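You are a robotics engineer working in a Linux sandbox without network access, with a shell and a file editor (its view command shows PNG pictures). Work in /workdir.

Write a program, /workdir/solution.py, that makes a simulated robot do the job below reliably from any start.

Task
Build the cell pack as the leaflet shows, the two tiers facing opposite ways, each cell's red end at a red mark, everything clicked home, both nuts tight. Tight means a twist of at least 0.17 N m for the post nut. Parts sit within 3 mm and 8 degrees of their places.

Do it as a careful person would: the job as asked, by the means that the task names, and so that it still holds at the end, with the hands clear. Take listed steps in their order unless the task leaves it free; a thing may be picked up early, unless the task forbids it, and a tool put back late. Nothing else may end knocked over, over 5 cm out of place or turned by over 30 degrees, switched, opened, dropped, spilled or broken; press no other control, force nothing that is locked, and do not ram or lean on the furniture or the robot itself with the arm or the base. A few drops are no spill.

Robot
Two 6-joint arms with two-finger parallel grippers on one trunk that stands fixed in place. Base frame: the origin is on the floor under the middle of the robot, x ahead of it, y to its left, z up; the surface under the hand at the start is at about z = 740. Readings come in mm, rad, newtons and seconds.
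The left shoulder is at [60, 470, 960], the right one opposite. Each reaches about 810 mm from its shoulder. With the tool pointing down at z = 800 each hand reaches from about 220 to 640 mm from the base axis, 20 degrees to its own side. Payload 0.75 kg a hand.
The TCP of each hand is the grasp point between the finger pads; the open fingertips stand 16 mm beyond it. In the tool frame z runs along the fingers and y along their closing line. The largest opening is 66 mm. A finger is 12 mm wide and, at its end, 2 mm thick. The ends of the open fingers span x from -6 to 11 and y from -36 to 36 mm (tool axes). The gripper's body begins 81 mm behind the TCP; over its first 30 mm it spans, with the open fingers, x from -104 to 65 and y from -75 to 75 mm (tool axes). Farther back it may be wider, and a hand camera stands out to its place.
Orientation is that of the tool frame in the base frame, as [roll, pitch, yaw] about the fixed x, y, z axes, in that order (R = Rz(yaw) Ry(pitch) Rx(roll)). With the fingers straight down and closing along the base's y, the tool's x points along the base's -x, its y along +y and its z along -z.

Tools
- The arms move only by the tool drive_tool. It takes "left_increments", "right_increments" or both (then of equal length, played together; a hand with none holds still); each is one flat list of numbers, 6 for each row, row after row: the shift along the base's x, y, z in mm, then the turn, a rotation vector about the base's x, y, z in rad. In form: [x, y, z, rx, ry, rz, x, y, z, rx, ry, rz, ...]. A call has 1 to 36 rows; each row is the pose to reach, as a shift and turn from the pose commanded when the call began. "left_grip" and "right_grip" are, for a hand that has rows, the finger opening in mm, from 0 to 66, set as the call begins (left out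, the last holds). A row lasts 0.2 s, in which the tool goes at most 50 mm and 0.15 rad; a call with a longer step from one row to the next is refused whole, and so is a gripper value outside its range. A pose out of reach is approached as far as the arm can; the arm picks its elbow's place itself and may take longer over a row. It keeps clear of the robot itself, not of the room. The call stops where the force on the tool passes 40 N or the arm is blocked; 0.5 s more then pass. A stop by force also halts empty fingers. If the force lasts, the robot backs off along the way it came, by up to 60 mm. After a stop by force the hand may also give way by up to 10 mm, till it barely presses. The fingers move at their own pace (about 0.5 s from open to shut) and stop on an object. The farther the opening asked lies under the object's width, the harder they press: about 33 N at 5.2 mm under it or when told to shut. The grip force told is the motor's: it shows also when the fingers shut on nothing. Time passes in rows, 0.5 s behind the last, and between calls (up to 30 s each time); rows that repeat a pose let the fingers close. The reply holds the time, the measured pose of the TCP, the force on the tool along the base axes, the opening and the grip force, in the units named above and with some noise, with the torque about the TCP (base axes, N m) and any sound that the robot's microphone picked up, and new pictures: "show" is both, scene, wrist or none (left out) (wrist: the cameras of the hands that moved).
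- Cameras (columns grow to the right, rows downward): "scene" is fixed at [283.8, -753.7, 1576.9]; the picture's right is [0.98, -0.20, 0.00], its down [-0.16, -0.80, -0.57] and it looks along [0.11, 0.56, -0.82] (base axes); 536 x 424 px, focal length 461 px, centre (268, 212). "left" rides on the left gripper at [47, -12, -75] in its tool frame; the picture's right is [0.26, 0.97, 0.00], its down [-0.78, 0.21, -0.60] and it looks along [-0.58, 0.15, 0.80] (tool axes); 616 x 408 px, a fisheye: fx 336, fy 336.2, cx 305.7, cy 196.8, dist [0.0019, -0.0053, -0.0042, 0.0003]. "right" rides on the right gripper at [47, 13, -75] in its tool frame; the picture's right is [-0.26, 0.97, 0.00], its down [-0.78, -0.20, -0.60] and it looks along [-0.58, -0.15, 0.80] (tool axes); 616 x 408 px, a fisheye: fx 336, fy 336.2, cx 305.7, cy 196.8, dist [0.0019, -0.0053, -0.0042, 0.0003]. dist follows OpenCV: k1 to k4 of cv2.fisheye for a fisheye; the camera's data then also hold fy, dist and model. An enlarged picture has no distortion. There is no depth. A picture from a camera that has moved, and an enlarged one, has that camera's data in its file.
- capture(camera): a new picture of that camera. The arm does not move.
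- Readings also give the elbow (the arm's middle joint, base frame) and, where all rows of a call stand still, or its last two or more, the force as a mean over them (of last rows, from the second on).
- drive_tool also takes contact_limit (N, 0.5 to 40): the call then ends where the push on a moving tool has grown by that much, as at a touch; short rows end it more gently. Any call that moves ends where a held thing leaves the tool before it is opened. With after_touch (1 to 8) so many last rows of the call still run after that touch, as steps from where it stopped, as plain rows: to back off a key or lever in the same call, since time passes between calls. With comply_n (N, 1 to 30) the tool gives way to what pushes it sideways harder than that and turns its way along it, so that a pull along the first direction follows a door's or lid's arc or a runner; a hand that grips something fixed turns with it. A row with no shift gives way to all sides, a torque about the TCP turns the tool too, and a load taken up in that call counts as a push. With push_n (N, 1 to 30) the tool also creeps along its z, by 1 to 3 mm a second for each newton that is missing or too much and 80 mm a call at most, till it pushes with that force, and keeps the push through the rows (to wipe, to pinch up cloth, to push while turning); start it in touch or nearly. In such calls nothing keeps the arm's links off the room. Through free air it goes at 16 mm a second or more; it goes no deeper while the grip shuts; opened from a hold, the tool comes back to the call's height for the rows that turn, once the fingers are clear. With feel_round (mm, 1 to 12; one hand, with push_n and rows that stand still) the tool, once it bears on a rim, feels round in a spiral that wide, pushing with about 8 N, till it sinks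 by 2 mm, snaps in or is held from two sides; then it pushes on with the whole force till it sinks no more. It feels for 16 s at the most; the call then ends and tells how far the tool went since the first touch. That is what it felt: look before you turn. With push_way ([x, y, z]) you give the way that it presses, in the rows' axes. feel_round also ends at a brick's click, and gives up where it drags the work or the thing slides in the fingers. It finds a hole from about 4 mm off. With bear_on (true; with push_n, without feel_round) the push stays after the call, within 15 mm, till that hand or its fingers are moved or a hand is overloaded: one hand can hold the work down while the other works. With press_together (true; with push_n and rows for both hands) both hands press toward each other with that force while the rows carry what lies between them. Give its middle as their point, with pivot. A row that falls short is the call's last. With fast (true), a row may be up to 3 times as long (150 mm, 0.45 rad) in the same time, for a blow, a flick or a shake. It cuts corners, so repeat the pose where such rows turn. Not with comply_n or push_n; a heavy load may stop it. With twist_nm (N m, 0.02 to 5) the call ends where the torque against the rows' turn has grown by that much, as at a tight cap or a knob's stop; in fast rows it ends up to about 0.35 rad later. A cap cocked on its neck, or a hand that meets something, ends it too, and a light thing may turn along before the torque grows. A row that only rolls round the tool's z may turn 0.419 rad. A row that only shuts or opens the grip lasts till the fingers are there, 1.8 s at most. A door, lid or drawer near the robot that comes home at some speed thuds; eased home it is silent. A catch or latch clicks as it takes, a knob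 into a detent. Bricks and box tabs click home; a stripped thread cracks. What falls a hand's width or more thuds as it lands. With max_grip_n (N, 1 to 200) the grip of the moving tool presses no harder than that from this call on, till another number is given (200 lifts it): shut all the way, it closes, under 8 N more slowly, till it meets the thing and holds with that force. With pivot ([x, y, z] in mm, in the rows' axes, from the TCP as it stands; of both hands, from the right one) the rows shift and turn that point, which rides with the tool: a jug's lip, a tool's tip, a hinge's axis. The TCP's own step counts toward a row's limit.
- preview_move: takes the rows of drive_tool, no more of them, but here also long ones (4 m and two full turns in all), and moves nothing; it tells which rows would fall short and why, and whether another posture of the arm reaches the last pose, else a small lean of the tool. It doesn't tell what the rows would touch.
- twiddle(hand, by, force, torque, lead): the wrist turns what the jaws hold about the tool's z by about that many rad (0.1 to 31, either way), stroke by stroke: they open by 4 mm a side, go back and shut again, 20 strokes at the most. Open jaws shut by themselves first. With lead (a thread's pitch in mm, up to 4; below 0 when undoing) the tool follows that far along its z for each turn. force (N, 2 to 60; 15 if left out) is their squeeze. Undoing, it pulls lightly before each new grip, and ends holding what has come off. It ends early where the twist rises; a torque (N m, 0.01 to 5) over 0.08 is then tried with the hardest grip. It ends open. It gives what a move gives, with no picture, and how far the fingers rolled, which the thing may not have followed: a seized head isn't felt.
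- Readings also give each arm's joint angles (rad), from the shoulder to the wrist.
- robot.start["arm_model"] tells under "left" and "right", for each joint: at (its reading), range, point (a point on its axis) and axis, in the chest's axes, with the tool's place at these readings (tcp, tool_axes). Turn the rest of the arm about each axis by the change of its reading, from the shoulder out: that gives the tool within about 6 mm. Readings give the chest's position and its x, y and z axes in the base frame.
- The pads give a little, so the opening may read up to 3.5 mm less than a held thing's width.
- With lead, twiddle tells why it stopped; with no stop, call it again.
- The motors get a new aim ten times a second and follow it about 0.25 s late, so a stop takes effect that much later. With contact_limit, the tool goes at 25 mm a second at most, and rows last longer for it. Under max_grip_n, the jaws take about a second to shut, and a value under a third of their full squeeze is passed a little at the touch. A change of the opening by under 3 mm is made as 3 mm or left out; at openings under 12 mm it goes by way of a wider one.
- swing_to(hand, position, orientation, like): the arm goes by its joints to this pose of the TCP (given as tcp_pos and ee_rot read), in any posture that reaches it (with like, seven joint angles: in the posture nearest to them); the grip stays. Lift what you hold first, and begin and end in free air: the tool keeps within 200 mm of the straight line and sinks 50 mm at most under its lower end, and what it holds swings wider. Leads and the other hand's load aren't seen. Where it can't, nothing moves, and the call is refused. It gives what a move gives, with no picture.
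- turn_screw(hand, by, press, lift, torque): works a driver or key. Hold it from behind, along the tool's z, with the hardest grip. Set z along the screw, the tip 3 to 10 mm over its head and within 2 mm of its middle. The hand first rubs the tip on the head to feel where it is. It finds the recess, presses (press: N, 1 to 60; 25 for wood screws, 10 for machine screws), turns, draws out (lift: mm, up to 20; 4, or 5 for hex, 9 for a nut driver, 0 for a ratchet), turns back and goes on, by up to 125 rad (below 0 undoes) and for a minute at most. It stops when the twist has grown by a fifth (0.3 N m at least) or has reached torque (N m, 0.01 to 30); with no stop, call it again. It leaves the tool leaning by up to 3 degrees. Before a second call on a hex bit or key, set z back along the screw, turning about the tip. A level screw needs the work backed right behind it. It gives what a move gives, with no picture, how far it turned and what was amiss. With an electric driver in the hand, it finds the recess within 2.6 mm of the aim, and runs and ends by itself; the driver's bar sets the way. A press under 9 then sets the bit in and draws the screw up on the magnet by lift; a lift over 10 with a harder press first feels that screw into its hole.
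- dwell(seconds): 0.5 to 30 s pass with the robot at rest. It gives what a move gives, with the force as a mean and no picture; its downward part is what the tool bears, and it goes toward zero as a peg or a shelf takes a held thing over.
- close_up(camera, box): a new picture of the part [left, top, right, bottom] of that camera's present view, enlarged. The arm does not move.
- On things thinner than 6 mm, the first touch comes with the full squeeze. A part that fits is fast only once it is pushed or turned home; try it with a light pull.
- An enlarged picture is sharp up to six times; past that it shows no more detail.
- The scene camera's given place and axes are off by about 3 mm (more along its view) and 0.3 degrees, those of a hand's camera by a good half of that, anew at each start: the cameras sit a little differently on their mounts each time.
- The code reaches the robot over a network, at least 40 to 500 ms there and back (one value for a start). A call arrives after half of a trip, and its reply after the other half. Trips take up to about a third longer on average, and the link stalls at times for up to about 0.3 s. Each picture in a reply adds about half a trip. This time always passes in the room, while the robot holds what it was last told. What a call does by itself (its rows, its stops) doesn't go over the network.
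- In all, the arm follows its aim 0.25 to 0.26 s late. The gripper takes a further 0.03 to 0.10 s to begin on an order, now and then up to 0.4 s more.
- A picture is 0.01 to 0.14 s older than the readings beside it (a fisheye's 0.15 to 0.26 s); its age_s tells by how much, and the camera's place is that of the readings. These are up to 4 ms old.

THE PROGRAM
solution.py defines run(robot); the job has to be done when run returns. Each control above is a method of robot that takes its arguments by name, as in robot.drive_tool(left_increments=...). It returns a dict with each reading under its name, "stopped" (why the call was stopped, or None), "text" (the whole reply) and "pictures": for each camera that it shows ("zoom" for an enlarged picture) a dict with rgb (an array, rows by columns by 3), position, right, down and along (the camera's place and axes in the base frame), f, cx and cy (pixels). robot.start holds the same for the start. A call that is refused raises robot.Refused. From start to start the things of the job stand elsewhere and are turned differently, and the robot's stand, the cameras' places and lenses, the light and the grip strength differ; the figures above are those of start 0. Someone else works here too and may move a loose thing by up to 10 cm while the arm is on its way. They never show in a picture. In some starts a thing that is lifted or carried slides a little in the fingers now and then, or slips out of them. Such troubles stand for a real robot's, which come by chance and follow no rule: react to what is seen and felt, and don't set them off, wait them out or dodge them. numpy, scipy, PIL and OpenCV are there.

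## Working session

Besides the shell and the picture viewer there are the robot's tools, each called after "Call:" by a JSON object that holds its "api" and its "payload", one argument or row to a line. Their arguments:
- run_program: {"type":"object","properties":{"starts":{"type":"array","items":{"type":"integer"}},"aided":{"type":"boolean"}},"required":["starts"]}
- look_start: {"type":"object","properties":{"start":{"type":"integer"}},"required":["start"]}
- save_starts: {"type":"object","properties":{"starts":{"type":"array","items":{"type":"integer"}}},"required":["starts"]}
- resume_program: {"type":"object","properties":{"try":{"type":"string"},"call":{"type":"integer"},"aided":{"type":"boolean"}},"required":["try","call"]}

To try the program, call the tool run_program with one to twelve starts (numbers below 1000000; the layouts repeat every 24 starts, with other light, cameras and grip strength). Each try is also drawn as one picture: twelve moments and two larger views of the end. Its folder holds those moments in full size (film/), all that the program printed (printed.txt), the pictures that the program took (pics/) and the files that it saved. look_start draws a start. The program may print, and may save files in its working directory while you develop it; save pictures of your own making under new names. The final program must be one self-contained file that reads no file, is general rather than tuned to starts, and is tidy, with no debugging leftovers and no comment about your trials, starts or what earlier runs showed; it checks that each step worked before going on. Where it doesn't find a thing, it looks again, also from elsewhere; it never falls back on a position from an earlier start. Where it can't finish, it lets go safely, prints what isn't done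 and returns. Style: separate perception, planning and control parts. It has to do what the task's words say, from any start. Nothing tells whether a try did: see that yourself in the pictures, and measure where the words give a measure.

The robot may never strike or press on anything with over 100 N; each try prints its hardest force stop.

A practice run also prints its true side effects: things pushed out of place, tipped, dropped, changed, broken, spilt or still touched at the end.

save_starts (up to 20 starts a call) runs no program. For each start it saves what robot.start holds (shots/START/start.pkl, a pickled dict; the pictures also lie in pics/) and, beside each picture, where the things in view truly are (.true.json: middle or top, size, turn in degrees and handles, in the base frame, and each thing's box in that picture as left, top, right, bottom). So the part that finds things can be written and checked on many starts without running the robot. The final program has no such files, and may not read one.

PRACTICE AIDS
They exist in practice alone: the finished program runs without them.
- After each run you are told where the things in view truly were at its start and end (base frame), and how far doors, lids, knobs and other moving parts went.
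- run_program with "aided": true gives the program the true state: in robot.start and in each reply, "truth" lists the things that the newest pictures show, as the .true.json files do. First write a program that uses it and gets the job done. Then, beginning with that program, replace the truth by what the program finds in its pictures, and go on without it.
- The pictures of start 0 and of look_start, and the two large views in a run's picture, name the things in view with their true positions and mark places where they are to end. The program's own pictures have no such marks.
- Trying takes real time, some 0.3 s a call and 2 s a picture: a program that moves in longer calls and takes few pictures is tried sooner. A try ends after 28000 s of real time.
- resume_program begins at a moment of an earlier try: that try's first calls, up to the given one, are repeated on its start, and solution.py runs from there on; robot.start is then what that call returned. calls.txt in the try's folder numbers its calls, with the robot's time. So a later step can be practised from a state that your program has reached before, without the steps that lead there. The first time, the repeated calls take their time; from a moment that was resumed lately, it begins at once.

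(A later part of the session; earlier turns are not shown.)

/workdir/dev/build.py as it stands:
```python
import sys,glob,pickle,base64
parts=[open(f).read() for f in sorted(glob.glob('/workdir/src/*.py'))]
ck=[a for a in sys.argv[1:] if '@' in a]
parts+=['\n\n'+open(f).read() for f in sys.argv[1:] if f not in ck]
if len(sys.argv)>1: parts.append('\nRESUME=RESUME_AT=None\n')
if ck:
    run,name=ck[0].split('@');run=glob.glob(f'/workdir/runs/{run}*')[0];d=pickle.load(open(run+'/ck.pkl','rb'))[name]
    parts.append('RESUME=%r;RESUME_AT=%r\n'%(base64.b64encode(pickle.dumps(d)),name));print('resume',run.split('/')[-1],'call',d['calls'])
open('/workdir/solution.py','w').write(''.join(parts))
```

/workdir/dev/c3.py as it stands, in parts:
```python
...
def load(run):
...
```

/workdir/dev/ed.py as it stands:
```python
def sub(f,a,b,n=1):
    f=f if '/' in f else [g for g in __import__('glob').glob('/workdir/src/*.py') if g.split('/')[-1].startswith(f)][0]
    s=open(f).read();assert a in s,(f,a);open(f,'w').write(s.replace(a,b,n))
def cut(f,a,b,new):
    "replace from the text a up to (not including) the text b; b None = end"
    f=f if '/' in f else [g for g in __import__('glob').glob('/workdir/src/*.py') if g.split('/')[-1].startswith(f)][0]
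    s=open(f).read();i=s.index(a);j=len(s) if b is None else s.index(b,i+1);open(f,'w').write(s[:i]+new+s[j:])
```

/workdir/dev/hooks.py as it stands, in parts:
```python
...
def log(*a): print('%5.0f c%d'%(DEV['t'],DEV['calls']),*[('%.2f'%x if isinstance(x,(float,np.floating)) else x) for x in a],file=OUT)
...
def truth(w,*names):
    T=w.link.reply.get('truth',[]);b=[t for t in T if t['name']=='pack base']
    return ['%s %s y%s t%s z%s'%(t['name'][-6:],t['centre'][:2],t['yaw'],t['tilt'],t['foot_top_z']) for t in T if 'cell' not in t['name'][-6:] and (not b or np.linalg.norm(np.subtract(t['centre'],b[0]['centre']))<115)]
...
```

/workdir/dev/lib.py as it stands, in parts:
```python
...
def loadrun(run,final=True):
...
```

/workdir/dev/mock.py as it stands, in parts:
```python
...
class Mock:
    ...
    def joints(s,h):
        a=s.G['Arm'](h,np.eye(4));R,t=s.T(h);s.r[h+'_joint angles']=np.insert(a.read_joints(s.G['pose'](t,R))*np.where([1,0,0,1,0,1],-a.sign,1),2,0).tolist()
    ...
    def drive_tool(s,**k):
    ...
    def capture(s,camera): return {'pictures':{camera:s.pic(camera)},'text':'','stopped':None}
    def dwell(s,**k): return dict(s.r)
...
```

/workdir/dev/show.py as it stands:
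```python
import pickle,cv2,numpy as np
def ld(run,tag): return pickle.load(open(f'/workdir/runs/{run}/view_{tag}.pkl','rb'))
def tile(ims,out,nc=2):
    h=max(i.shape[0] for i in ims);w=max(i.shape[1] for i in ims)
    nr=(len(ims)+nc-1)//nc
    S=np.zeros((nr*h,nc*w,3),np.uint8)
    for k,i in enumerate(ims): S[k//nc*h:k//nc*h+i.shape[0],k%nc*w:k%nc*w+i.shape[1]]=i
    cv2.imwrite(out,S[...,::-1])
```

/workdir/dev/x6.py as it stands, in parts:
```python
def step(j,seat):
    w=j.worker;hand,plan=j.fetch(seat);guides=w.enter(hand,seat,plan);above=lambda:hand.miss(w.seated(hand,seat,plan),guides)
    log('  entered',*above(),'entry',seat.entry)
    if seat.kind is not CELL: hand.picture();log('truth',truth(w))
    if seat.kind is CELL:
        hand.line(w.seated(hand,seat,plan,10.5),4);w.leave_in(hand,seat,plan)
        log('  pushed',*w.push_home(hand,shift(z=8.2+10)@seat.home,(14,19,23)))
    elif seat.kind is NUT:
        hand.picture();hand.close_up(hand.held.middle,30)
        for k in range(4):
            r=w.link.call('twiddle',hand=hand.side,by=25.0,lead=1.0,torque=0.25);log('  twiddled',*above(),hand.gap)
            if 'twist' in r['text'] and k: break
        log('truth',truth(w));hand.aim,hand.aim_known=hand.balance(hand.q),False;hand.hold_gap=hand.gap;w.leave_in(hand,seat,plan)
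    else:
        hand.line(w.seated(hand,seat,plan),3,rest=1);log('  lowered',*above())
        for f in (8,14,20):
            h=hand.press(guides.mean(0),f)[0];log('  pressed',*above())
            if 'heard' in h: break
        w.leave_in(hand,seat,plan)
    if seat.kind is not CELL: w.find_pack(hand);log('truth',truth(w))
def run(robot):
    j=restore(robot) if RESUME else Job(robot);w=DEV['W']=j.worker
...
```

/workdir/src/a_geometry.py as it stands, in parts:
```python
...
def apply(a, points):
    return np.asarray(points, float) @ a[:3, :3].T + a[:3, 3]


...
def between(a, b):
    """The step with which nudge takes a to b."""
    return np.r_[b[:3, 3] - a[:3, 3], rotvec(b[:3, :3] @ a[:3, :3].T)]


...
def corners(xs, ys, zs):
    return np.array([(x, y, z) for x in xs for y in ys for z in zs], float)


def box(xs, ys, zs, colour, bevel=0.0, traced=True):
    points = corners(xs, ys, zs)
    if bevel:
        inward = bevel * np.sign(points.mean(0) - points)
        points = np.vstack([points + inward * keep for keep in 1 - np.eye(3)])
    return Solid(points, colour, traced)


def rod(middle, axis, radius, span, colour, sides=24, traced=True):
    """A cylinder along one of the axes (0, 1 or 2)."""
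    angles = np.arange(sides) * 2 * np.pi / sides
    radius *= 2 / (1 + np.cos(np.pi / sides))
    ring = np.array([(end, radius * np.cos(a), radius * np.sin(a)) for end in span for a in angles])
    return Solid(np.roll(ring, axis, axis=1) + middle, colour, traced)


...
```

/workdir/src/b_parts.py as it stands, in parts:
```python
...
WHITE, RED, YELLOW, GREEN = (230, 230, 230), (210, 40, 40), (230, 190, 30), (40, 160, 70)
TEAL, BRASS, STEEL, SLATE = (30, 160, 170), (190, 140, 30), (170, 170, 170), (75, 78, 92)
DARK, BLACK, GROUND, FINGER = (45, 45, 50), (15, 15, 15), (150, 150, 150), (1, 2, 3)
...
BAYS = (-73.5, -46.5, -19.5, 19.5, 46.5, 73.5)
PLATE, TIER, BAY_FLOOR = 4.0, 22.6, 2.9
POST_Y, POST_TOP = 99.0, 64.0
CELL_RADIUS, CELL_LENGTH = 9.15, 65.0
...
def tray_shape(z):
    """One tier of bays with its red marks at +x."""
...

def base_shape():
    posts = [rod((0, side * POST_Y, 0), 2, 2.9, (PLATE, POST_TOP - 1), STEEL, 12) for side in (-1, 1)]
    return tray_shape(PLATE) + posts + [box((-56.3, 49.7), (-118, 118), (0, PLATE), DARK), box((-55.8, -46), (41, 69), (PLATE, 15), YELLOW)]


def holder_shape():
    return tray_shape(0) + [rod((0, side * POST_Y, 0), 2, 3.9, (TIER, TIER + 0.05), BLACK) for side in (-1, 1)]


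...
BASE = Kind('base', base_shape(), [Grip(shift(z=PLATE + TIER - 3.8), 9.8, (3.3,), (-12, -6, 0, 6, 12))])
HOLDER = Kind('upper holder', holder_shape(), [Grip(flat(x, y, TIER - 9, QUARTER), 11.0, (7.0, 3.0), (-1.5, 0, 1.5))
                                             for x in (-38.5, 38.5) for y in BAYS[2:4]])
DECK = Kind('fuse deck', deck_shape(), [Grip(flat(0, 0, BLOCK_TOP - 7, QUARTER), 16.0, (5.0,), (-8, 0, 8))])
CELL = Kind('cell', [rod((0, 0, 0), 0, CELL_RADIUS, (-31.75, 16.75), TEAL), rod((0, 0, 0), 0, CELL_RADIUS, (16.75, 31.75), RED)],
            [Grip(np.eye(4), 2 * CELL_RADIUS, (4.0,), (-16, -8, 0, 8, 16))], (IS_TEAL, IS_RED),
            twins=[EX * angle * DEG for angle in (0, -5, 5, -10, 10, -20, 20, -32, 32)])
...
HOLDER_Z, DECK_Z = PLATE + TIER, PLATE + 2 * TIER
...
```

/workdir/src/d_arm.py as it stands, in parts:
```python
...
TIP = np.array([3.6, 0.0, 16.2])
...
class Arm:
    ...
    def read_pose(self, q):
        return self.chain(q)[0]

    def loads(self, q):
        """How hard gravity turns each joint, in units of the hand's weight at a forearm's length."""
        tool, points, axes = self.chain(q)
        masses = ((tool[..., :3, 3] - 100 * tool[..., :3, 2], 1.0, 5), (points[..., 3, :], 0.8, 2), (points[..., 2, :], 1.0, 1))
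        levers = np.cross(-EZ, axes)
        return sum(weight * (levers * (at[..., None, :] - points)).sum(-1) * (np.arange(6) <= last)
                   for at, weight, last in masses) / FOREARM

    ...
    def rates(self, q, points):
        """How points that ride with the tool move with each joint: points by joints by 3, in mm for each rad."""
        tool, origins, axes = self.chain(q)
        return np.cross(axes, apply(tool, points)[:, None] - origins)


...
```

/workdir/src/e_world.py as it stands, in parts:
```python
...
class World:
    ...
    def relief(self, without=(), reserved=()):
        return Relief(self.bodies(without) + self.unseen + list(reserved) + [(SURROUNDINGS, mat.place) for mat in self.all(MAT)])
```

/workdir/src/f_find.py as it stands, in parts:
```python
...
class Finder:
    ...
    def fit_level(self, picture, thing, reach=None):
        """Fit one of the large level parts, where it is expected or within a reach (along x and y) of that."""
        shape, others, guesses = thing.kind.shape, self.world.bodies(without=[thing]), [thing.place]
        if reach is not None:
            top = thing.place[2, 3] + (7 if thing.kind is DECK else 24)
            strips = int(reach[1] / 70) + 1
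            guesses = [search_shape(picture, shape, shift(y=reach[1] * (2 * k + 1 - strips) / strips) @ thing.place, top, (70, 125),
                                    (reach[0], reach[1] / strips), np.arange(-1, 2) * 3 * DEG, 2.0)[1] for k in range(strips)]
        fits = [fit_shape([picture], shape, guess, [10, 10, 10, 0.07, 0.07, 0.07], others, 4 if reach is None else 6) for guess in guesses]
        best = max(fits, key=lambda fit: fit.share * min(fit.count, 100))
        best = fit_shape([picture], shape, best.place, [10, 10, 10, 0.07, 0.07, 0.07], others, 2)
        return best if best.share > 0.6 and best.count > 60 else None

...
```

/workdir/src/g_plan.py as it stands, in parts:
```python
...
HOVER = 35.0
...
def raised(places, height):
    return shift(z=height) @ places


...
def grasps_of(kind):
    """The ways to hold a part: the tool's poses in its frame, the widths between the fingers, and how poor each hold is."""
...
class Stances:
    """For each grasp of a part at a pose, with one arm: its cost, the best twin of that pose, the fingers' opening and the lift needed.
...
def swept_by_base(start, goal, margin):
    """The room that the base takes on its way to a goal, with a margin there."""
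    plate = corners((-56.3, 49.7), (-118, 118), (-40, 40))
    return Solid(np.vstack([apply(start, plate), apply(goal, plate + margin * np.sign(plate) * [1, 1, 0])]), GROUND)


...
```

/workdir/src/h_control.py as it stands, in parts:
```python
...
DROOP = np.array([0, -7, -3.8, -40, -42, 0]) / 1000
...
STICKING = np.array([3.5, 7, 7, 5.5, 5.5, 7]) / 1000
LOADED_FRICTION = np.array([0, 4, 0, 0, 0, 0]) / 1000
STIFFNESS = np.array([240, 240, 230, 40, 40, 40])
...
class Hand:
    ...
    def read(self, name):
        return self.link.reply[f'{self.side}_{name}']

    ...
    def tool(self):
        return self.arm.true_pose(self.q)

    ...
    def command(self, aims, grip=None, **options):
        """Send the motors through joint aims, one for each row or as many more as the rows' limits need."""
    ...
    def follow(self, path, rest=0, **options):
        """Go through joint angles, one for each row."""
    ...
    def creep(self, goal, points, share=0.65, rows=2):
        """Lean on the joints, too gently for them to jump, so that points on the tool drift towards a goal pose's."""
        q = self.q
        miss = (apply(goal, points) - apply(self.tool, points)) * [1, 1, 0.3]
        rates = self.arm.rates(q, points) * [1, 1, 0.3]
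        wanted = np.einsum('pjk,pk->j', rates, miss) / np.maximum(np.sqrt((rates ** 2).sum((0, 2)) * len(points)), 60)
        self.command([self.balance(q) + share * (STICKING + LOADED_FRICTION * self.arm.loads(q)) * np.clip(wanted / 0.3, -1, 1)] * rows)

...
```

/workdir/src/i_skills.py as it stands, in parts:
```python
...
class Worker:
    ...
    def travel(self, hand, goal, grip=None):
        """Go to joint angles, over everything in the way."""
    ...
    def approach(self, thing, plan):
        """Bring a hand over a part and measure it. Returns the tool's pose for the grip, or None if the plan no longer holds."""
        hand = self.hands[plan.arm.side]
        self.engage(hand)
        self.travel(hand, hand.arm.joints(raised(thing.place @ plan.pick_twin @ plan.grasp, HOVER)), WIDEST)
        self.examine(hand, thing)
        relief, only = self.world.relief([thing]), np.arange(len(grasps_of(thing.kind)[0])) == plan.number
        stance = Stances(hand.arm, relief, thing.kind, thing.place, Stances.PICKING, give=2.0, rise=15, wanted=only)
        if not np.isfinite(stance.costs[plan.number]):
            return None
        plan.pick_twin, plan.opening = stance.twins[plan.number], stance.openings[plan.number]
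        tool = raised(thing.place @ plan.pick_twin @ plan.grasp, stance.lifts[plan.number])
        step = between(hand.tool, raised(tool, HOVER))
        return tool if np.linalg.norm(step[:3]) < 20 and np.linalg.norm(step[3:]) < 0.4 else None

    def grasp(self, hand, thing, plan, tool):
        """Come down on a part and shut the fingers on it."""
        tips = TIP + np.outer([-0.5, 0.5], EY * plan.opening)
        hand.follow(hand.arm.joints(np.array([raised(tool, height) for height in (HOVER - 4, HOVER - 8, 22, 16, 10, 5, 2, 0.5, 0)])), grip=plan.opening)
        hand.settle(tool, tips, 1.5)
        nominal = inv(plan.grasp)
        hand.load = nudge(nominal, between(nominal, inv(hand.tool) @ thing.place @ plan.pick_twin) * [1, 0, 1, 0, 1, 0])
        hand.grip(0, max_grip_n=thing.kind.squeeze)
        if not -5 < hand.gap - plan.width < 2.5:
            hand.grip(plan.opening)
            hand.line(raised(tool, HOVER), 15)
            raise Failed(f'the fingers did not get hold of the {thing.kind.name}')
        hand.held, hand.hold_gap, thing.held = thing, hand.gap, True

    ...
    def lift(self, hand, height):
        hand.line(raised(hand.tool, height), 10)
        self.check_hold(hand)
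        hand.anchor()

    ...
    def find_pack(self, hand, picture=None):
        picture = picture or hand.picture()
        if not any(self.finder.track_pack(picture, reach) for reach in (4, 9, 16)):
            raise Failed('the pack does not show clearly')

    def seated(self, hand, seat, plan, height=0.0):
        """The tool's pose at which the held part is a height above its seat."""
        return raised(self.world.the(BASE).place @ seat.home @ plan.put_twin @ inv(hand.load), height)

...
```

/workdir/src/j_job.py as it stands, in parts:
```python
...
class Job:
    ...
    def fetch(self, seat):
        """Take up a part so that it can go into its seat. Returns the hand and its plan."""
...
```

```bash
cd /workdir; cat > /tmp/e.py <<'EOF'
import sys;sys.path.insert(0,'dev')
from ed import *
sub('b',"PLATE, TIER, BAY_FLOOR = 4.0, 22.6, 2.9\nPOST_Y, POST_TOP = 99.0, 64.0","PLATE, TIER, BAY_FLOOR = 7.2, 22.7, 2.9\nPLATE_SPAN = (-55.6, 49.6), (-117.6, 117.6)\nPOST_Y, POST_TOP = 99.0, 65.0")
cut('b',"def base_shape","def holder_shape",'''def base_shape():
    posts = [rod((0, side * POST_Y, 0), 2, 2.85, (PLATE, POST_TOP), STEEL, 12) for side in (-1, 1)]
    return tray_shape(PLATE) + posts + [box(*PLATE_SPAN, (0, PLATE - 0.3), DARK), box((-55.3, -45.7), (42.4, 69.8), (PLATE - 0.3, 18.6), YELLOW)]


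''')
sub('g',"corners((-56.3, 49.7), (-118, 118), (-40, 40))","corners(*PLATE_SPAN, (-40, 40))")
sub('f',"top = thing.place[2, 3] + (7 if thing.kind is DECK else 24)","top = thing.place[2, 3] + {DECK: 7, HOLDER: TIER, BASE: HOLDER_Z}[thing.kind]")
cut('i',"        relief, only = self.world.relief([thing])","    def grasp",'''        tools = raised(thing.place @ thing.kind.twins @ plan.grasp, HOVER)
        steps = np.array([between(hand.tool, tool) for tool in tools])
        near = (np.linalg.norm(steps[:, :3], axis=1) < 20) & (np.linalg.norm(steps[:, 3:], axis=1) < 0.4)
        wanted = np.outer(near, np.arange(len(grasps_of(thing.kind)[0])) == plan.number)
        stance = Stances(hand.arm, self.world.relief([thing]), thing.kind, thing.place, Stances.PICKING, 2.0, 15, wanted)
        if not np.isfinite(stance.costs[plan.number]):
            return None
        plan.pick_twin, plan.opening = stance.twins[plan.number], stance.openings[plan.number]
        return raised(thing.place @ plan.pick_twin @ plan.grasp, stance.lifts[plan.number])

''')
sub('h',"""        q = self.q
        turn = -depth /""","""        q, depth = self.q, max(depth, 0)
        turn = -depth /""")
EOF
python3 /tmp/e.py
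cat >> dev/hooks.py <<'EOF'
def weigh(hand):
    q0=hand.q;band=STICKING+LOADED_FRICTION*hand.arm.loads(q0);b=q0+DROOP*hand.arm.loads(q0);out=[]
    for s in (1,-1,1,-1):
        amp=(band+0.03)*s*np.array([1,-1,1,1,1,1])
        hand.command(list(np.linspace(hand.aim,b+amp,8)[1:])+[b+amp]*2);q=hand.q
        out.append(hand.aim-q-DROOP*hand.arm.loads(q))
    out=np.array(out);pt=apply(hand.load,hand.held.kind.shape[0].middle) if hand.held else TIP
    log('  weigh',hand.held and hand.held.kind.name,'mid',out.mean(0)*1000,'half',(out[::2].mean(0)-out[1::2].mean(0))*500,'per N',hand.arm.rates(q0,[pt])[0,:,2]/STIFFNESS)
    hand.follow([q0])
EOF
cat > /tmp/e.py <<'EOF'
import sys;sys.path.insert(0,'dev')
from ed import *
sub('dev/x6.py',"w=j.worker;hand,plan=j.fetch(seat);","""w=j.worker;hand,plan=j.fetch(seat)
    if seat.kind in (HOLDER,DECK): w.travel(hand,hand.arm.joints(w.seated(hand,seat,plan,seat.entry+50)));weigh(hand)
    """)
sub('dev/x6.py',"    if seat.kind is not CELL: w.find_pack(hand);log('truth',truth(w))","""    if seat.kind is not CELL: w.find_pack(hand);log('truth',truth(w))
    if seat.kind in (HOLDER,DECK): w.lift(hand,50);weigh(hand)""")
sub('dev/x6.py',"for f in (8,14,20):","for f in (8,) if seat.kind in (HOLDER,DECK) else (6,10,14,18):")
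EOF
python3 /tmp/e.py; python3 dev/build.py dev/hooks.py dev/x6.py; cat dev/mock.py | head -40; sed -n 1,50p dev/lib.py
```

```text
# kinematic stand-in for the robot, only to catch python errors
import sys,pickle,numpy as np,runpy
from scipy.spatial.transform import Rotation as Rot
class Mock:
    class Refused(Exception): pass
    def __init__(s,n=0):
        s.start=pickle.load(open(f'/workdir/shots/{n}/start.pkl','rb'));s.r=dict(s.start);s.r['stopped']=None;s.r['text']='';s.n=0;s.M={}
        for h in('left','right'):
            p=s.start['pictures'][h];R,t=s.T(h);s.M[h]=(R.T@np.array([p['right'],p['down'],p['along']]).T,R.T@(p['position']-t))
    def T(s,h): return Rot.from_euler('xyz',s.r[h+'_ee_rot']).as_matrix(),np.array(s.r[h+'_tcp_pos'])
    def joints(s,h):
        a=s.G['Arm'](h,np.eye(4));R,t=s.T(h);s.r[h+'_joint angles']=np.insert(a.read_joints(s.G['pose'](t,R))*np.where([1,0,0,1,0,1],-a.sign,1),2,0).tolist()
    def pic(s,h):
        p=dict(s.start['pictures'][h])
        if h=='scene': return p
        R,t=s.T(h);A=R@s.M[h][0];p.update(position=t+R@s.M[h][1],right=A[:,0],down=A[:,1],along=A[:,2]);return p
    def drive_tool(s,**k):
        s.n+=1;s.r['pictures']={}
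        for h in('left','right'):
            if h+'_increments' in k:
                r=np.reshape(k[h+'_increments'],(-1,6));d=np.diff(np.vstack([np.zeros(6),r]),axis=0);assert len(r)<=36 and np.isfinite(r).all()
                assert np.linalg.norm(d[:,:3],axis=1).max()<=50
                Q=Rot.from_rotvec(np.vstack([np.zeros(3),r[:,3:]]));assert (Q[1:]*Q[:-1].inv()).magnitude().max()<=.15
                R,t=s.T(h);s.r[h+'_tcp_pos']=list(t+r[-1,:3]);s.r[h+'_ee_rot']=list((Rot.from_rotvec(r[-1,3:])*Rot.from_matrix(R)).as_euler('xyz'));s.r['t']+=.5+.2*len(r)
                s.joints(h)
                if h+'_grip' in k: s.r[h+'_finger_gap']=k[h+'_grip']
                s.r['pictures'][h]=s.pic(h)
        return dict(s.r)
    def close_up(s,camera,box): return {'pictures':{'zoom':s.pic(camera)},'text':'','stopped':None}
    def capture(s,camera): return {'pictures':{camera:s.pic(camera)},'text':'','stopped':None}
    def dwell(s,**k): return dict(s.r)
    twiddle=swing_to=dwell
if __name__=='__main__':
    import os;os.makedirs('/tmp/mock',exist_ok=True);os.chdir('/tmp/mock');m=Mock();m.G={};exec(compile(open('/workdir/solution.py').read(),'/workdir/solution.py','exec'),m.G);m.G['run'](m);print('mock ok',m.n,m.r['t'])
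import sys,glob;sys.path.insert(0,'/workdir/dev')
from show import *
for f in sorted(glob.glob('/workdir/src/*.py')): exec(compile(open(f).read(),f,'exec'))
np.set_printoptions(precision=2,suppress=True,linewidth=160)
_s=open('/workdir/dev/fitmodel.py').read();exec(_s[_s.index('def overlay'):])
def repic(d,arm=None,gap=66):
    p=Picture.__new__(Picture);p.__dict__.update(d);p._channels=None;p.screens=[(finger_shape(gap),inv(arm.mount()))] if arm else []
    return p
def load_x1(run):
    LOG,SAVE,E,P=pickle.load(open(f'/workdir/runs/{run}/x1.pkl','rb'));A={};pics=[]
    for s in E: A[s]=Arm(s,E[s][1]);A[s].errors=E[s][0]
    for s,q,g,d in SAVE:
        if s in A: p=repic(d,A[s],g);p.camera=A[s].true_pose(p.q)@A[s].mount();pics.append(p)
    return A,pics,P
def topview(pics,frame,xs,ys,z,step):
    X,Y=np.meshgrid(np.arange(xs[1],xs[0],-step),np.arange(ys[1],ys[0],-step),indexing='ij');W=apply(frame,np.stack([X,Y,0*X+z],-1))
    out=np.zeros(X.shape+(3,),np.uint8);best=np.zeros(X.shape)
    for p in pics:
        px=p.pixels(W);d=p.camera[:3,3]-W;r=np.linalg.norm(d,axis=-1);sc=(d[...,2]/r)**4/r*p.clear(px)*p.focal[0]
        m=sc>best;out[m]=p.sample(px,p.rgb)[m];best[m]=sc[m]
    for x in range(int(np.ceil(xs[0]/50))*50,int(xs[1]),50): cv2.putText(out,str(x),(0,int((xs[1]-x)/step)+4),0,.4,(255,0,255));out[int((xs[1]-x)/step),::6]=(255,0,255)
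    for y in range(int(np.ceil(ys[0]/50))*50,int(ys[1]),50): cv2.putText(out,str(y),(int((ys[1]-y)/step),10),0,.4,(255,0,255));out[::6,min(int((ys[1]-y)/step),out.shape[1]-1)]=(255,0,255)
    return out
KINDS={k.name:k for k in (MAT,BASE,HOLDER,DECK,CELL,NUT,YELLOW_FUSE,GREEN_FUSE,PLUG,COVER)}
SEATS={s.name:s for s in LOWER_CELLS+UPPER_CELLS+NUT_SEATS+FUSE_SEATS+[HOLDER_SEAT,DECK_SEAT,COVER_SEAT,PLUG_SEAT]}
def mkworld(ts):
    w=World();w.unseen=[]
    for n,p,m in ts: w.add(KINDS[n],p).seat=SEATS.get(m)
    return w
def loadrun(run,final=True):
    run=glob.glob(f'/workdir/runs/{run}*')[0];D=pickle.load(open(run+'/dev.pkl','rb'));A={};pics=[]
    for s,(e,g) in D['arms'].items(): A[s]=Arm(s,g);A[s].errors=e
    F=[f for f in sorted(glob.glob(run+'/pics/*.png'),key=lambda f:int(f.split('/')[-1].split('_')[0])) if '/000_' not in f]
    for k,d in enumerate(D['pics']):
        p=HandPicture.__new__(HandPicture);p.__dict__.update(d);p._channels=None
        if final: p.arm=A[d['side']]
        else: p.arm=Arm(d['side'],d['given']);p.arm.errors=d['errors']
        p.rgb=cv2.imdecode(d['png'],1) if 'png' in d else cv2.imread(F[k])[...,::-1].copy()
        p.recalibrate();pics.append(p)
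    return A,pics,mkworld(D['world'])
def truth_of(run,when='start'):
    pass
def draw(p,W,scale=1,skip=()):
    im=cv2.resize(p.rgb,None,fx=scale,fy=scale,interpolation=cv2.INTER_CUBIC) if scale!=1 else p.rgb.copy();v=inv(p.camera)
    for t in W.things:
        if t.kind is MAT or t.kind in skip: continue
        pts,n,ch=visible_edges(p,t.kind.shape,v@t.place,p.screens,5)
        for u in (p.project(apply(v@t.place,pts))+.5)*scale-.5: cv2.circle(im,tuple(np.round(u*16).astype(int)),10,(255,0,255) if t.kind is NUT else (0,0,255),-1,cv2.LINE_AA,4)
    return im
def desc(t): return '%s(%.0f %.0f %.0f y%.0f e%.0f)'%(t.kind.name[:4],*t.middle,heading(t.place[:,0 if t.kind in(CELL,NUT,BASE,HOLDER,DECK,MAT) else 1])/DEG,t.evidence)
```

Call:
{"api": "run_program", "payload": {
  "starts": [0,9],
  "aided": true
}}

```text
start 0: the program ran to its end; ended at 369 s after 147 calls; force stops 0; side effects: none; picture: runs/024_start0/film.png
truly, at the start (base frame, mm): pack base middle [520.0, -122.0, 782.0], turned -91.0 degrees; upper cell holder middle [527.0, 148.0, 761.0], turned 89.0 degrees; fuse deck middle [519.0, -392.0, 767.0], turned -91.0 degrees; lithium cell middle [333.0, 23.0, 759.0], turned 10.0 degrees; lithium cell middle [442.0, 91.0, 759.0], turned 15.0 degrees; lithium cell middle [377.0, 131.0, 759.0], turned 89.0 degrees; lithium cell middle [266.0, 127.0, 749.0], turned 0.0 degrees; lithium cell middle [334.0, 272.0, 759.0], turned 149.0 degrees; lithium cell middle [427.0, 278.0, 759.0], turned -144.0 degrees; lithium cell middle [308.0, -295.0, 759.0], turned -87.0 degrees; lithium cell middle [370.0, -332.0, 759.0], turned -91.0 degrees; lithium cell middle [255.0, -393.0, 749.0], turned 32.0 degrees; lithium cell middle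 [369.0, -408.0, 759.0], turned -91.0 degrees; lithium cell middle [441.0, -463.0, 759.0], turned 166.0 degrees; lithium cell middle [291.0, -506.0, 749.0], turned 177.0 degrees; post nut middle [401.0, -210.0, 758.0], turned 174.0 degrees
truly, at the end (base frame, mm): pack base middle [520.0, -122.0, 782.0], turned -91.0 degrees; upper cell holder middle [557.0, 417.0, 751.0], turned 89.0 degrees; fuse deck middle [519.0, -392.0, 767.0], turned -91.0 degrees; lithium cell middle [333.0, 23.0, 759.0], turned 10.0 degrees; lithium cell middle [449.0, 190.0, 759.0], turned 0.0 degrees; lithium cell middle [266.0, 127.0, 749.0], turned 0.0 degrees; lithium cell middle [334.0, 272.0, 759.0], turned 149.0 degrees; lithium cell middle [427.0, 278.0, 759.0], turned -144.0 degrees; lithium cell middle [308.0, -295.0, 759.0], turned -87.0 degrees; lithium cell middle [370.0, -332.0, 759.0], turned -91.0 degrees; lithium cell middle [255.0, -393.0, 749.0], turned 32.0 degrees; lithium cell middle [369.0, -408.0, 759.0], turned -91.0 degrees; lithium cell middle [441.0, -463.0, 759.0], turned 166.0 degrees; lithium cell middle [291.0, -506.0, 749.0], turned 177.0 degrees; post nut middle [401.0, -210.0, 758.0], turned 174.0 degrees; post nut middle [351.0, -239.0, 758.0], turned -91.0 degrees
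failed the fingers did not get hold of the base

start 9: the program ran to its end; ended at 908 s after 308 calls; force stops 0; side effects: none; picture: runs/024_start9/film.png
truly, at the start (base frame, mm): pack base middle [528.0, -42.0, 782.0], turned -89.0 degrees; upper cell holder middle [526.0, 228.0, 761.0], turned 91.0 degrees; fuse deck middle [535.0, -312.0, 767.0], turned -89.0 degrees; lithium cell middle [381.0, 95.0, 759.0], turned -132.0 degrees; lithium cell middle [377.0, 169.0, 759.0], turned -89.0 degrees; lithium cell middle [262.0, 222.0, 749.0], turned 132.0 degrees; lithium cell middle [316.0, 274.0, 759.0], turned -57.0 degrees; lithium cell middle [319.0, 414.0, 749.0], turned -89.0 degrees; lithium cell middle [408.0, 303.0, 759.0], turned 91.0 degrees; lithium cell middle [384.0, -219.0, 759.0], turned 91.0 degrees; lithium cell middle [384.0, -257.0, 759.0], turned -89.0 degrees; lithium cell middle [385.0, -295.0, 759.0], turned -89.0 degrees; lithium cell middle [386.0, -333.0, 759.0], turned -89.0 degrees; lithium cell middle [386.0, -371.0, 759.0], turned 91.0 degrees; lithium cell middle [449.0, -440.0, 759.0], turned 162.0 degrees; post nut middle [409.0, -63.0, 758.0], turned -30.0 degrees
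truly, at the end (base frame, mm): pack base middle [494.0, 5.0, 782.0], turned -89.0 degrees; upper cell holder middle [497.0, 5.0, 791.0], turned 91.0 degrees; fuse deck middle [497.0, 4.0, 812.0], turned -89.0 degrees; lithium cell middle [381.0, 95.0, 759.0], turned -132.0 degrees; lithium cell middle [377.0, 168.0, 759.0], turned -89.0 degrees; lithium cell middle [262.0, 222.0, 749.0], turned 132.0 degrees; lithium cell middle [316.0, 274.0, 759.0], turned -57.0 degrees; lithium cell middle [319.0, 414.0, 749.0], turned -89.0 degrees; lithium cell middle [408.0, 303.0, 759.0], turned 91.0 degrees; lithium cell middle [384.0, -219.0, 759.0], turned 91.0 degrees; lithium cell middle [384.0, -257.0, 759.0], turned -89.0 degrees; lithium cell middle [385.0, -295.0, 759.0], turned -89.0 degrees; lithium cell middle [386.0, -333.0, 759.0], turned -89.0 degrees; lithium cell middle [386.0, -371.0, 759.0], turned 91.0 degrees; lithium cell middle [449.0, -440.0, 759.0], turned 162.0 degrees; post nut middle [495.0, 104.0, 821.0], turned -108.0 degrees
failed the yellow fuse is not where it was
```

```bash
cd /workdir; cut -c1-190 runs/024_start0/log.txt | grep -v 'sight\|unsteady' | tail -12;echo; cut -c1-260 runs/024_start9/log.txt | grep -v 'sight\|unsteady\|checkp' | awk '$1>360' | cut -c7-
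```

```text
  302 c116   held 0.97 117 [-0.13  0.13  0.43 -0.13  0.18 -0.05]
  307 c118   sink 17.18 [-0.06 -0.58 -0.24] F [-1.2, -6.0, 5.1]
  310 c120   released plug(278 8 758 y-60 e49) in pack [-239.56  131.27    8.23  109.77   29.26 -110.22] gap 28.80
  312 c121 approach l uppe(527 151 751 y180 e0) cost 0.90 tilts 0 0 w 11.00 23.00 to [558.02 420.   740.  ]
  326 c125   seen [-0.03 -0.25  0.06  0.05 -0.03 -0.03] ok
  331 c127   grasp miss [ 0.53  0.21 -1.7   0.2   0.07 -0.28] gap 10.20 32.40
  337 c130   held 0.94 423 [-0.49  0.06 -0.34 -0.02  0.02 -0.06]
  341 c132   sink 9.13 [-0.88  0.39 -2.74] F [-10.7, 0.4, 11.7]
  343 c134   released uppe(556 421 742 y-180 e0) in pack [  28.32  540.23   -9.88   -0.96    0.36 -179.66] gap 23.20
  345 c135 approach r base(525 -119 759 y-0 e0) cost 0.90 tilts 30 30 w 9.80 21.80 to [487.5   0.  750. ]
  357 c139   seen [ 0.16 -0.04  0.35  0.01  0.21  0.02] ok
  369 c147   grasp miss [ 3.41  3.36 49.93  0.8  -1.36  0.01] gap 22.00 0.00

c143   pack True [-0.44 -0.13 -0.13 -0.11 -0.07  0.09] [497.18   5.61 749.74]
c143 approach l uppe(532 265 751 y180 e0) cost 0.15 tilts 15 15 w 11.00 23.00 to upper holder
c145   seen [ 0.6   0.32  0.44 -0.41 -0.67  0.04] ok
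c147   grasp miss [-0.05 -0.01 -0.37  0.02 -0.07  0.04] gap 10.30 32.60
c153   weigh upper holder mid [ -0.31   1.67 -10.25   1.24   4.87  -0.85] half [  3.28 -23.83   6.75   2.06   0.43   4.9 ] per N [-0.   -2.65 -1.65 -0.61 -2.02  0.23]
c156   held 0.87 456 [-0.17 -0.12 -0.06 -0.25 -0.16 -0.13]
c158   held 0.86 449 [-0.05 -0.01  0.02 -0.01 -0.01 -0.  ]
c161   align 1.68 -> 0.27 in 3, above 6.1
c162   sink 11.07 [ -1.58   0.78 -11.86] F [-1.7, 0.8, 1.9]
c162   entered 0.93 29.31 entry 35.10
c163 truth ['k base [491.0, 5.0] y-89.0 t0 z[750.0, 814.0]', 'holder [493.0, 5.0] y91.0 t1 z[807.0, 832.0]', 'st nut [409.0, -63.0] y-30.0 t0 z[750.0, 767.0]']
c164   lowered 0.77 0.60
c166   press 8 [-0.64  0.35 -0.43] after [-0.6   0.64 -0.36]
c166   pressed 1.49 0.24
c167   released uppe(496 7 781 y-179 e0) in pack [ -1.07   1.04  30.14   0.73   0.15 180.01] gap 21.20
c171   pack True [-0.6   0.98  0.38  0.07 -0.19 -0.1 ] [496.57   6.59 750.12]
c171 truth ['k base [491.0, 5.0] y-89.0 t0 z[750.0, 814.0]', 'holder [493.0, 6.0] y91.0 t0 z[780.0, 803.0]', 'st nut [409.0, -63.0] y-30.0 t0 z[750.0, 767.0]']
c176   weigh None mid [-0.98  0.64 -1.56  3.7   3.49 -2.32] half [  2.31 -20.42   1.06   0.83   4.84  -0.18] per N [-0.   -2.48 -1.48 -0.99 -1.06 -0.  ]
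c180   pack True [0.17 0.43 0.58 0.04 0.11 0.  ] [496.75   7.03 750.7 ]
c180 approach r fuse(539 -312 760 y1 e0) cost 1.12 tilts 23 22 w 16.00 28.00 to fuse deck
c182   seen [ 0.65  0.27 -0.14 -0.05 -0.09 -0.  ] ok
c184   grasp miss [-0.27  0.14  0.05  0.17  0.02 -0.  ] gap 15.30 33.20
c190   weigh fuse deck mid [ 0.37 -5.31  0.41 -0.49  1.97  2.19] half [  2.2  -17.05  -3.69   1.82   1.99   1.48] per N [ 0.   -2.66 -1.53  1.63 -1.27  0.  ]
c194   held 0.87 442 [-0.25 -0.13 -0.15  0.14 -0.04 -0.07]
c196   held 0.88 448 [-0.    0.02 -0.04 -0.03 -0.01 -0.  ]
c201   align 1.65 -> 0.32 in 5, above 13.2
c202   sink 18.20 [ -2.24  -3.28 -19.81] F [-19.8, -16.4, 0.5]
c202   entered 1.66 5.79 entry 12.40
c203 truth ['k base [491.0, 5.0] y-89.0 t0 z[750.0, 814.0]', 'holder [493.0, 6.0] y91.0 t0 z[780.0, 803.0]', 'e deck [493.0, 4.0] y-89.0 t2 z[806.0, 831.0]', 'st nut [409.0, -63.0] y-30.0 t0 z[750.0, 767.0]']
c204   lowered 0.30 0.56
c206   press 8 [-0.32 -0.27 -1.02] after [-0.2  -0.55 -0.35]
c206   pressed 0.33 0.21
c207   released fuse(497 7 806 y1 e0) in pack [-0.17 -0.28 52.81 -0.42 -0.17 -0.01] gap 26.20
c209   pack True [ 0.49  0.1  -0.33  0.08 -0.01  0.04] [497.23   7.13 750.37]
c209 truth ['k base [491.0, 5.0] y-89.0 t0 z[750.0, 814.0]', 'holder [493.0, 6.0] y91.0 t0 z[780.0, 803.0]', 'e deck [493.0, 6.0] y-89.0 t0 z[803.0, 822.0]', 'st nut [409.0, -63.0] y-30.0 t0 z[750.0, 767.0]']
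c214   weigh None mid [ 0.08 -8.46 19.88 -1.08 -9.65 -3.73] half [  1.39 -14.67  -8.9    2.39  10.29   5.61] per N [ 0.   -2.65 -1.52  1.45 -1.23 -0.  ]
c215 approach r nut(413 -62 763 y-0 e30) cost 0.34 tilts 13 15 w 22.50 34.50 to [294.  96. 740.]
c218   measure nut 0.79 191 [ 0.41  0.16  0.12  0.57 -1.55  2.7 ]
c218   seen [ 0.19  0.05  0.23 -0.07 -1.83  2.71] ok
c221   grasp miss [-0.63 -0.7  -0.77 -0.17 -0.12 -0.1 ] gap 22.70 32.30
c225   held 0.84 185 [ 0.18  0.07  0.6  -0.33  0.01  0.17]
c227   sink 11.12 [-0.35 -0.9  -4.61] F [-8.2, -21.1, 9.0]
c229   released nut(295 95 753 y0 e34) in pack [-200.17   92.28   -9.41   -0.71   -0.04   -1.27] gap 34.60
c230 approach l nut(295 95 753 y0 e34) cost 0.03 tilts 1 0 w 22.50 34.50 to left nut
c234   measure nut 0.55 141 [-0.1   0.92  0.97  1.44 -0.43 16.79]
c234   seen [-0.63 -0.15  0.95  2.08 -1.   16.79] ok
c236   grasp miss [-0.28  1.31 -0.95  0.3  -0.19  0.13] gap 21.80 33.50
c240   held 0.85 179 [-1.73 -0.21  1.15  0.56 -1.69  0.21]
c242   pack True [-0.64 -0.44 -0.44 -0.03  0.16 -0.06] [496.59   6.69 749.92]
c245   held 0.84 183 [-0.03  0.01  0.    0.01 -0.06  0.2 ]
c246   pack True [-0.02  0.04  0.01 -0.04 -0.01 -0.11] [496.57   6.73 749.93]
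c251   align 1.52 -> 0.22 in 5, above 7.0
c252   sink 11.98 [-1.55  0.37 -8.21] F [-14.2, 11.9, 2.7]
c252   entered 0.73 6.17 entry 7.40
c253 truth ['k base [490.0, 6.0] y-89.0 t0 z[750.0, 814.0]', 'holder [493.0, 6.0] y91.0 t0 z[780.0, 803.0]', 'e deck [493.0, 6.0] y-89.0 t0 z[803.0, 822.0]', 'st nut [491.0, 105.0] y151.0 t0 z[813.0, 830.0]']
c256 STOPPED twiddle the arm has no room for the strokes
c256   text ['fingers rolled: 4.259', 'strokes: 5', 'stopped: the arm has no room for the strokes']
c256   twiddled 2.73 -1.15 22.30
c257 STOPPED twiddle the arm has no room for the strokes
c257   text ['fingers rolled: 0.052', 'strokes: 3', 'stopped: the arm has no room for the strokes']
c257   twiddled 2.42 0.87 23.10
c258 STOPPED twiddle the arm has no room for the strokes
c258   text ['fingers rolled: 0.052', 'strokes: 3', 'stopped: the arm has no room for the strokes']
c258   twiddled 4.37 -2.64 21.40
c259 STOPPED twiddle the arm has no room for the strokes
c259   text ['fingers rolled: 0.227', 'strokes: 3', 'stopped: the arm has no room for the strokes']
c259   twiddled 3.86 0.12 22.30
c259 truth ['k base [492.0, 5.0] y-89.0 t0 z[750.0, 814.0]', 'holder [494.0, 5.0] y91.0 t0 z[780.0, 803.0]', 'e deck [495.0, 4.0] y-90.0 t0 z[803.0, 822.0]', 'st nut [493.0, 104.0] y-108.0 t0 z[812.0, 829.0]']
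c260   released nut(492 107 820 y105 e27) in pack [ -2.89 101.56  57.72   5.52  -1.07 103.33] gap 33.00
c263   pack True [ 2.49 -0.13  2.13  0.18  0.01  1.05] [499.07   6.6  752.06]
c263 truth ['k base [492.0, 5.0] y-89.0 t0 z[750.0, 814.0]', 'holder [494.0, 5.0] y91.0 t0 z[780.0, 803.0]', 'e deck [495.0, 4.0] y-90.0 t0 z[803.0, 822.0]', 'st nut [493.0, 104.0] y-108.0 t0 z[812.0, 829.0]']
c263 approach r nut(407 -170 762 y0 e41) cost 0.35 tilts 1 0 w 22.50 34.50 to right nut
c269   measure nut 0.67 172 [-0.69 -0.47  0.72 -1.01 -0.61  2.33]
c269   seen [-0.69 -0.47  0.72 -1.01 -0.61  2.33] ok
c271   grasp miss [ 0.44 -1.06 -1.39 -0.18  0.08  0.29] gap 21.80 33.20
c276   held 0.79 159 [-0.18 -0.02  0.14  0.18 -0.02 -0.  ]
c277   pack True [-1.13 -2.17 -1.71 -0.26 -0.05 -1.61] [497.94   4.43 750.36]
c284   held 0.80 169 [ 0.01 -0.    0.03 -0.    0.    0.04]
c285   pack True [ 0.06 -0.12  0.15  0.01  0.    0.02] [498.     4.31 750.51]
c293   align 1.44 -> 1.29 in 8, above 22.8
c294   sink 27.78 [ -3.02  -2.62 -24.21] F [2.3, 2.3, 10.0]
c294   entered 2.52 5.97 entry 7.40
c295 truth ['k base [493.0, 5.0] y-89.0 t0 z[750.0, 814.0]', 'holder [497.0, 5.0] y91.0 t0 z[780.0, 803.0]', 'e deck [497.0, 4.0] y-89.0 t0 z[803.0, 822.0]', 'st nut [495.0, 104.0] y-108.0 t0 z[812.0, 829.0]']
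c298 STOPPED twiddle the arm has no room for the strokes
c298   text ['fingers rolled: 0.925', 'strokes: 4', 'stopped: the arm has no room for the strokes']
c298   twiddled 3.35 12.02 22.50
c299 STOPPED twiddle the arm has no room for the strokes
c299   text ['fingers rolled: 0.052', 'strokes: 3', 'stopped: the arm has no room for the strokes']
c299   twiddled 3.56 15.37 22.30
c300 STOPPED twiddle the arm has no room for the strokes
c300   text ['fingers rolled: 0.052', 'strokes: 3', 'stopped: the arm has no room for the strokes']
c300   twiddled 1.54 9.97 22.70
c301 STOPPED twiddle the force on the tool changed by as much as was asked; the commanded pose is now the measured one
c301   text ['stopped: the force on the tool changed by as much as was asked; the commanded pose is now the measured one', 'fingers rolled: 0.035', 'strokes: 2']
c301   twiddled 2.52 24.60 65.50
c301 truth ['k base [494.0, 5.0] y-89.0 t0 z[750.0, 814.0]', 'holder [497.0, 5.0] y91.0 t0 z[780.0, 803.0]', 'e deck [497.0, 4.0] y-89.0 t0 z[803.0, 822.0]', 'st nut [495.0, 104.0] y-108.0 t0 z[812.0, 829.0]']
c302   released nut(502 -97 845 y-77 e41) in pack [   1.64 -100.94   82.2    -1.65    4.35  -77.76] gap 32.50
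c305   pack True [ 2.52 -0.01 -0.08  0.03 -0.07  0.45] [500.51   4.29 750.43]
c305 truth ['k base [494.0, 5.0] y-89.0 t0 z[750.0, 814.0]', 'holder [497.0, 5.0] y91.0 t0 z[780.0, 803.0]', 'e deck [497.0, 4.0] y-89.0 t0 z[803.0, 822.0]', 'st nut [495.0, 104.0] y-108.0 t0 z[812.0, 829.0]']
c305 approach l yell(377 258 754 y-97 e66) cost 2.00 tilts 38 53 w 28.80 40.80 to yellow fuse
```

```bash
cd /workdir; cat > /tmp/a.py <<'EOF'
exec(open('/workdir/dev/lib.py').read())
A,pics,W=loadrun('024_start9')
for p in pics:
    if p.number in (163,203,245,253,254,263,276,284,295,296,305): print(p.number,p.arm.side,p.q,p.tool[:3,3],p.arm.read_pose(p.q)[:3,3],p.arm.read_pose(p.q)[:3,2])
import pickle
s=pickle.load(open('shots/9/start.pkl','rb'));print([ (j['range']) for j in s['arm_model']['left']['joints']] if 'joints' in s['arm_model']['left'] else s['arm_model']['left'])
EOF
python3 /tmp/a.py; sed -n 250,262p runs/024_start9/calls.txt; ls runs/024_start9 runs/024_start9/film; cut -c1-190 runs/024_start0/log.txt | grep -v 'sight\|unsteady' | tail -32 | head -21
```

```text
163 left [-0.78  0.86  1.   -0.2   1.11 -2.28] [457.2   31.45 831.4 ] [454.26  31.34 830.91] [ 0.   -0.25 -0.97]
203 right [ 0.73  1.06  0.62  0.3   1.25 -0.95] [497.05  -4.78 834.44] [493.11  -5.37 834.87] [-0.02  0.35 -0.94]
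245 left [-0.7   0.91  0.84 -0.02  1.41 -1.4 ] [493.32 104.84 842.15] [491.1  104.59 842.12] [-0.02  0.   -1.  ]
253 left [-0.7   0.93  0.83 -0.02  1.41 -1.4 ] [492.67 103.58 835.33] [490.43 103.34 835.3 ] [-0.03  0.   -1.  ]
254 left [-0.7   0.93  0.83 -0.02  1.41 -1.4 ] [492.74 103.6  835.34] [490.51 103.35 835.31] [-0.03  0.   -1.  ]
263 left [-0.71  0.95  0.75  0.03  1.5   3.06] [492.12 104.69 848.01] [490.07 104.4  848.13] [-0.03  0.06 -1.  ]
276 right [ 0.71  0.98  0.65 -0.    1.52  1.69] [503.26 -91.8  855.26] [500.22 -92.9  856.4 ] [-0.01 -0.01 -1.  ]
284 right [ 0.71  0.96  0.73 -0.    1.46  1.72] [501.19 -93.21 845.75] [498.11 -94.24 846.91] [-0.   -0.01 -1.  ]
295 right [0.71 1.02 0.65 0.02 1.5  1.72] [501.02 -91.59 834.68] [497.85 -92.57 835.84] [-0.04 -0.01 -1.  ]
296 right [0.71 1.02 0.66 0.02 1.5  1.72] [500.96 -91.64 834.67] [497.79 -92.62 835.83] [-0.04 -0.01 -1.  ]
305 right [0.68 1.02 0.51 0.05 1.66 3.06] [504.25 -95.98 877.36] [501.24 -97.23 878.29] [-0.07  0.01 -1.  ]
{'at': [0.9245, 0.38938, 0.0, 1.12696, 0.00105, 1.63625, 0.92223], 'range': [[-3.05433, 3.05433], [-1.81514, 1.22173], [0.0, 0.0], [0.03491, 3.10669], [-3.05433, 3.05433], [-1.8326, 2.19911], [-3.05433, 3.05433]], 'point': [[60.0, 470.0, -48.1], [60.0, 470.0, 0.0], [60.0, 470.0, 0.0], [161.7, 335.1, 255.0], [282.0, 175.7, 265.9], [342.1, 96.0, 271.3], [341.4, 96.8, 166.6]], 'axis': [[0.0, 0.0, -1.0], [0.7983, 0.6022, 0.0], [0.0, 0.0, 0.0], [0.7983, 0.6022, 0.0], [-0.6013, 0.7972, -0.0545], [0.7984, 0.6022, -0.0011], [0.0075, -0.0081, 0.9999]], 'slides': [False, False, False, False, False, False, False], 'tcp': [340.7, 97.6, 71.6], 'tool_axes': [[-1.0, 0.0015, 0.0067], [0.0015, 1.0, 0.0081], [-0.0067, 0.0081, -0.9999]]}
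250 584.3 s drive_tool
251 585.5 s drive_tool
252 587.6 s drive_tool
253 588.8 s drive_tool
254 590.0 s drive_tool
255 590.6 s close_up
256 621.7 s twiddle
257 652.8 s twiddle
258 675.9 s twiddle
259 699.7 s twiddle
260 701.9 s drive_tool
261 703.6 s drive_tool
262 704.7 s swing_to
runs/024_start9:
calls.txt
ck.pkl
dev.pkl
film
film.png
log.txt
pics
printed.txt
solution.py

runs/024_start9/film:
00_0s.png
01_39s.png
02_63s.png
03_100s.png
04_145s.png
05_201s.png
06_283s.png
07_352s.png
08_490s.png
09_712s.png
10_793s.png
11_908s.png
  217 c78   open side 0.03
  226 c82   measure cover 0.95 181 [-2.02  1.08  0.79  0.75 -1.89 -0.07]
  226 c82   open side -0.11
  237 c86   measure cover 0.85 225 [ 1.66 -0.69 -1.1   0.66  1.1  -0.45]
  237 c86   open side 0.02
  246 c90   measure cover 0.94 183 [-2.14 -0.13  1.12 -0.97  0.13  0.11]
  246 c90   open side -0.09
  246 c90 == checkpoint looked
  246 c90 fuse(524 -390 760 y-0 e0) base(525 -119 759 y-0 e0) uppe(527 151 751 y180 e0) mat(481 -119 745 y-0 e0) cell(426 289 749 y-55 e33) cell(338 281 759 y-121 e42) cell(385 133 760 y179 
  246 c90 approach l cell(445 86 759 y105 e37) cost 0.41 tilts 1 0 w 18.30 30.30 to [450.   192.   759.19]
  259 c94   measure cell 0.88 210 [-0.66  0.89 -1.37  1.45  0.08 -0.11]
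  259 c94   seen [-1.06  0.46 -1.55  0.07 -1.2   0.44] ok
  264 c96   grasp miss [ 0.54  1.15 -1.04  0.05 -0.27  0.13] gap 16.80 32.70
  269 c100   held 0.76 138 [ 0.31  0.43 -0.56 -0.26 -0.31  0.07]
  273 c102   sink 9.63 [-1.3   1.1  -5.22] F [-7.7, 5.6, 7.9]
  276 c104   released cell(449 185 758 y90 e35) in pack [-77.76 312.     7.71   0.83   0.15  90.61] gap 29.80
  277 c105 approach r plug(444 16 755 y-65 e14) cost 1.10 tilts 16 15 w 16.60 28.60 to [286.59  14.65 744.9 ]
  292 c110   measure plug 0.97 187 [-0.25 -0.41  0.39  2.06 -1.07 -0.41]
  292 c110   seen [-0.65 -0.28  0.46 -0.93 -0.41 -0.39] ok
  297 c112   grasp miss [-0.64  0.14 -0.62  0.03 -0.29  0.18] gap 15.80 33.10
  302 c116   held 0.97 117 [-0.13  0.13  0.43 -0.13  0.18 -0.05]
```

```bash
cd /workdir; cat > solution.py <<'EOF'
import numpy as np
np.set_printoptions(precision=2,suppress=True,linewidth=200)
def run(robot):
    def show(n,r):
        x=[l for l in r['text'].split('\n') if l and not l.startswith(('t:','left','right','chest','stops so'))]
        print(n,r['t'],np.array(r['left_joint angles']),np.array(r['left_tcp_pos']),r['left_finger_gap'],r['left_force'],r['left_wrist_torque'],x)
    show('dwell',robot.dwell(seconds=0.5))
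    for by in (1.0,1.5,1.5,3.0):
        show('tw',robot.twiddle(hand='left',by=by,lead=1.0,torque=0.25))
    robot.capture(camera='left')
    show('back',robot.drive_tool(left_increments=np.ravel([[0,0,0,0,0,0.14*k] for k in range(1,21)]).tolist(),show='wrist'))
EOF
```

```text
(no output)
```

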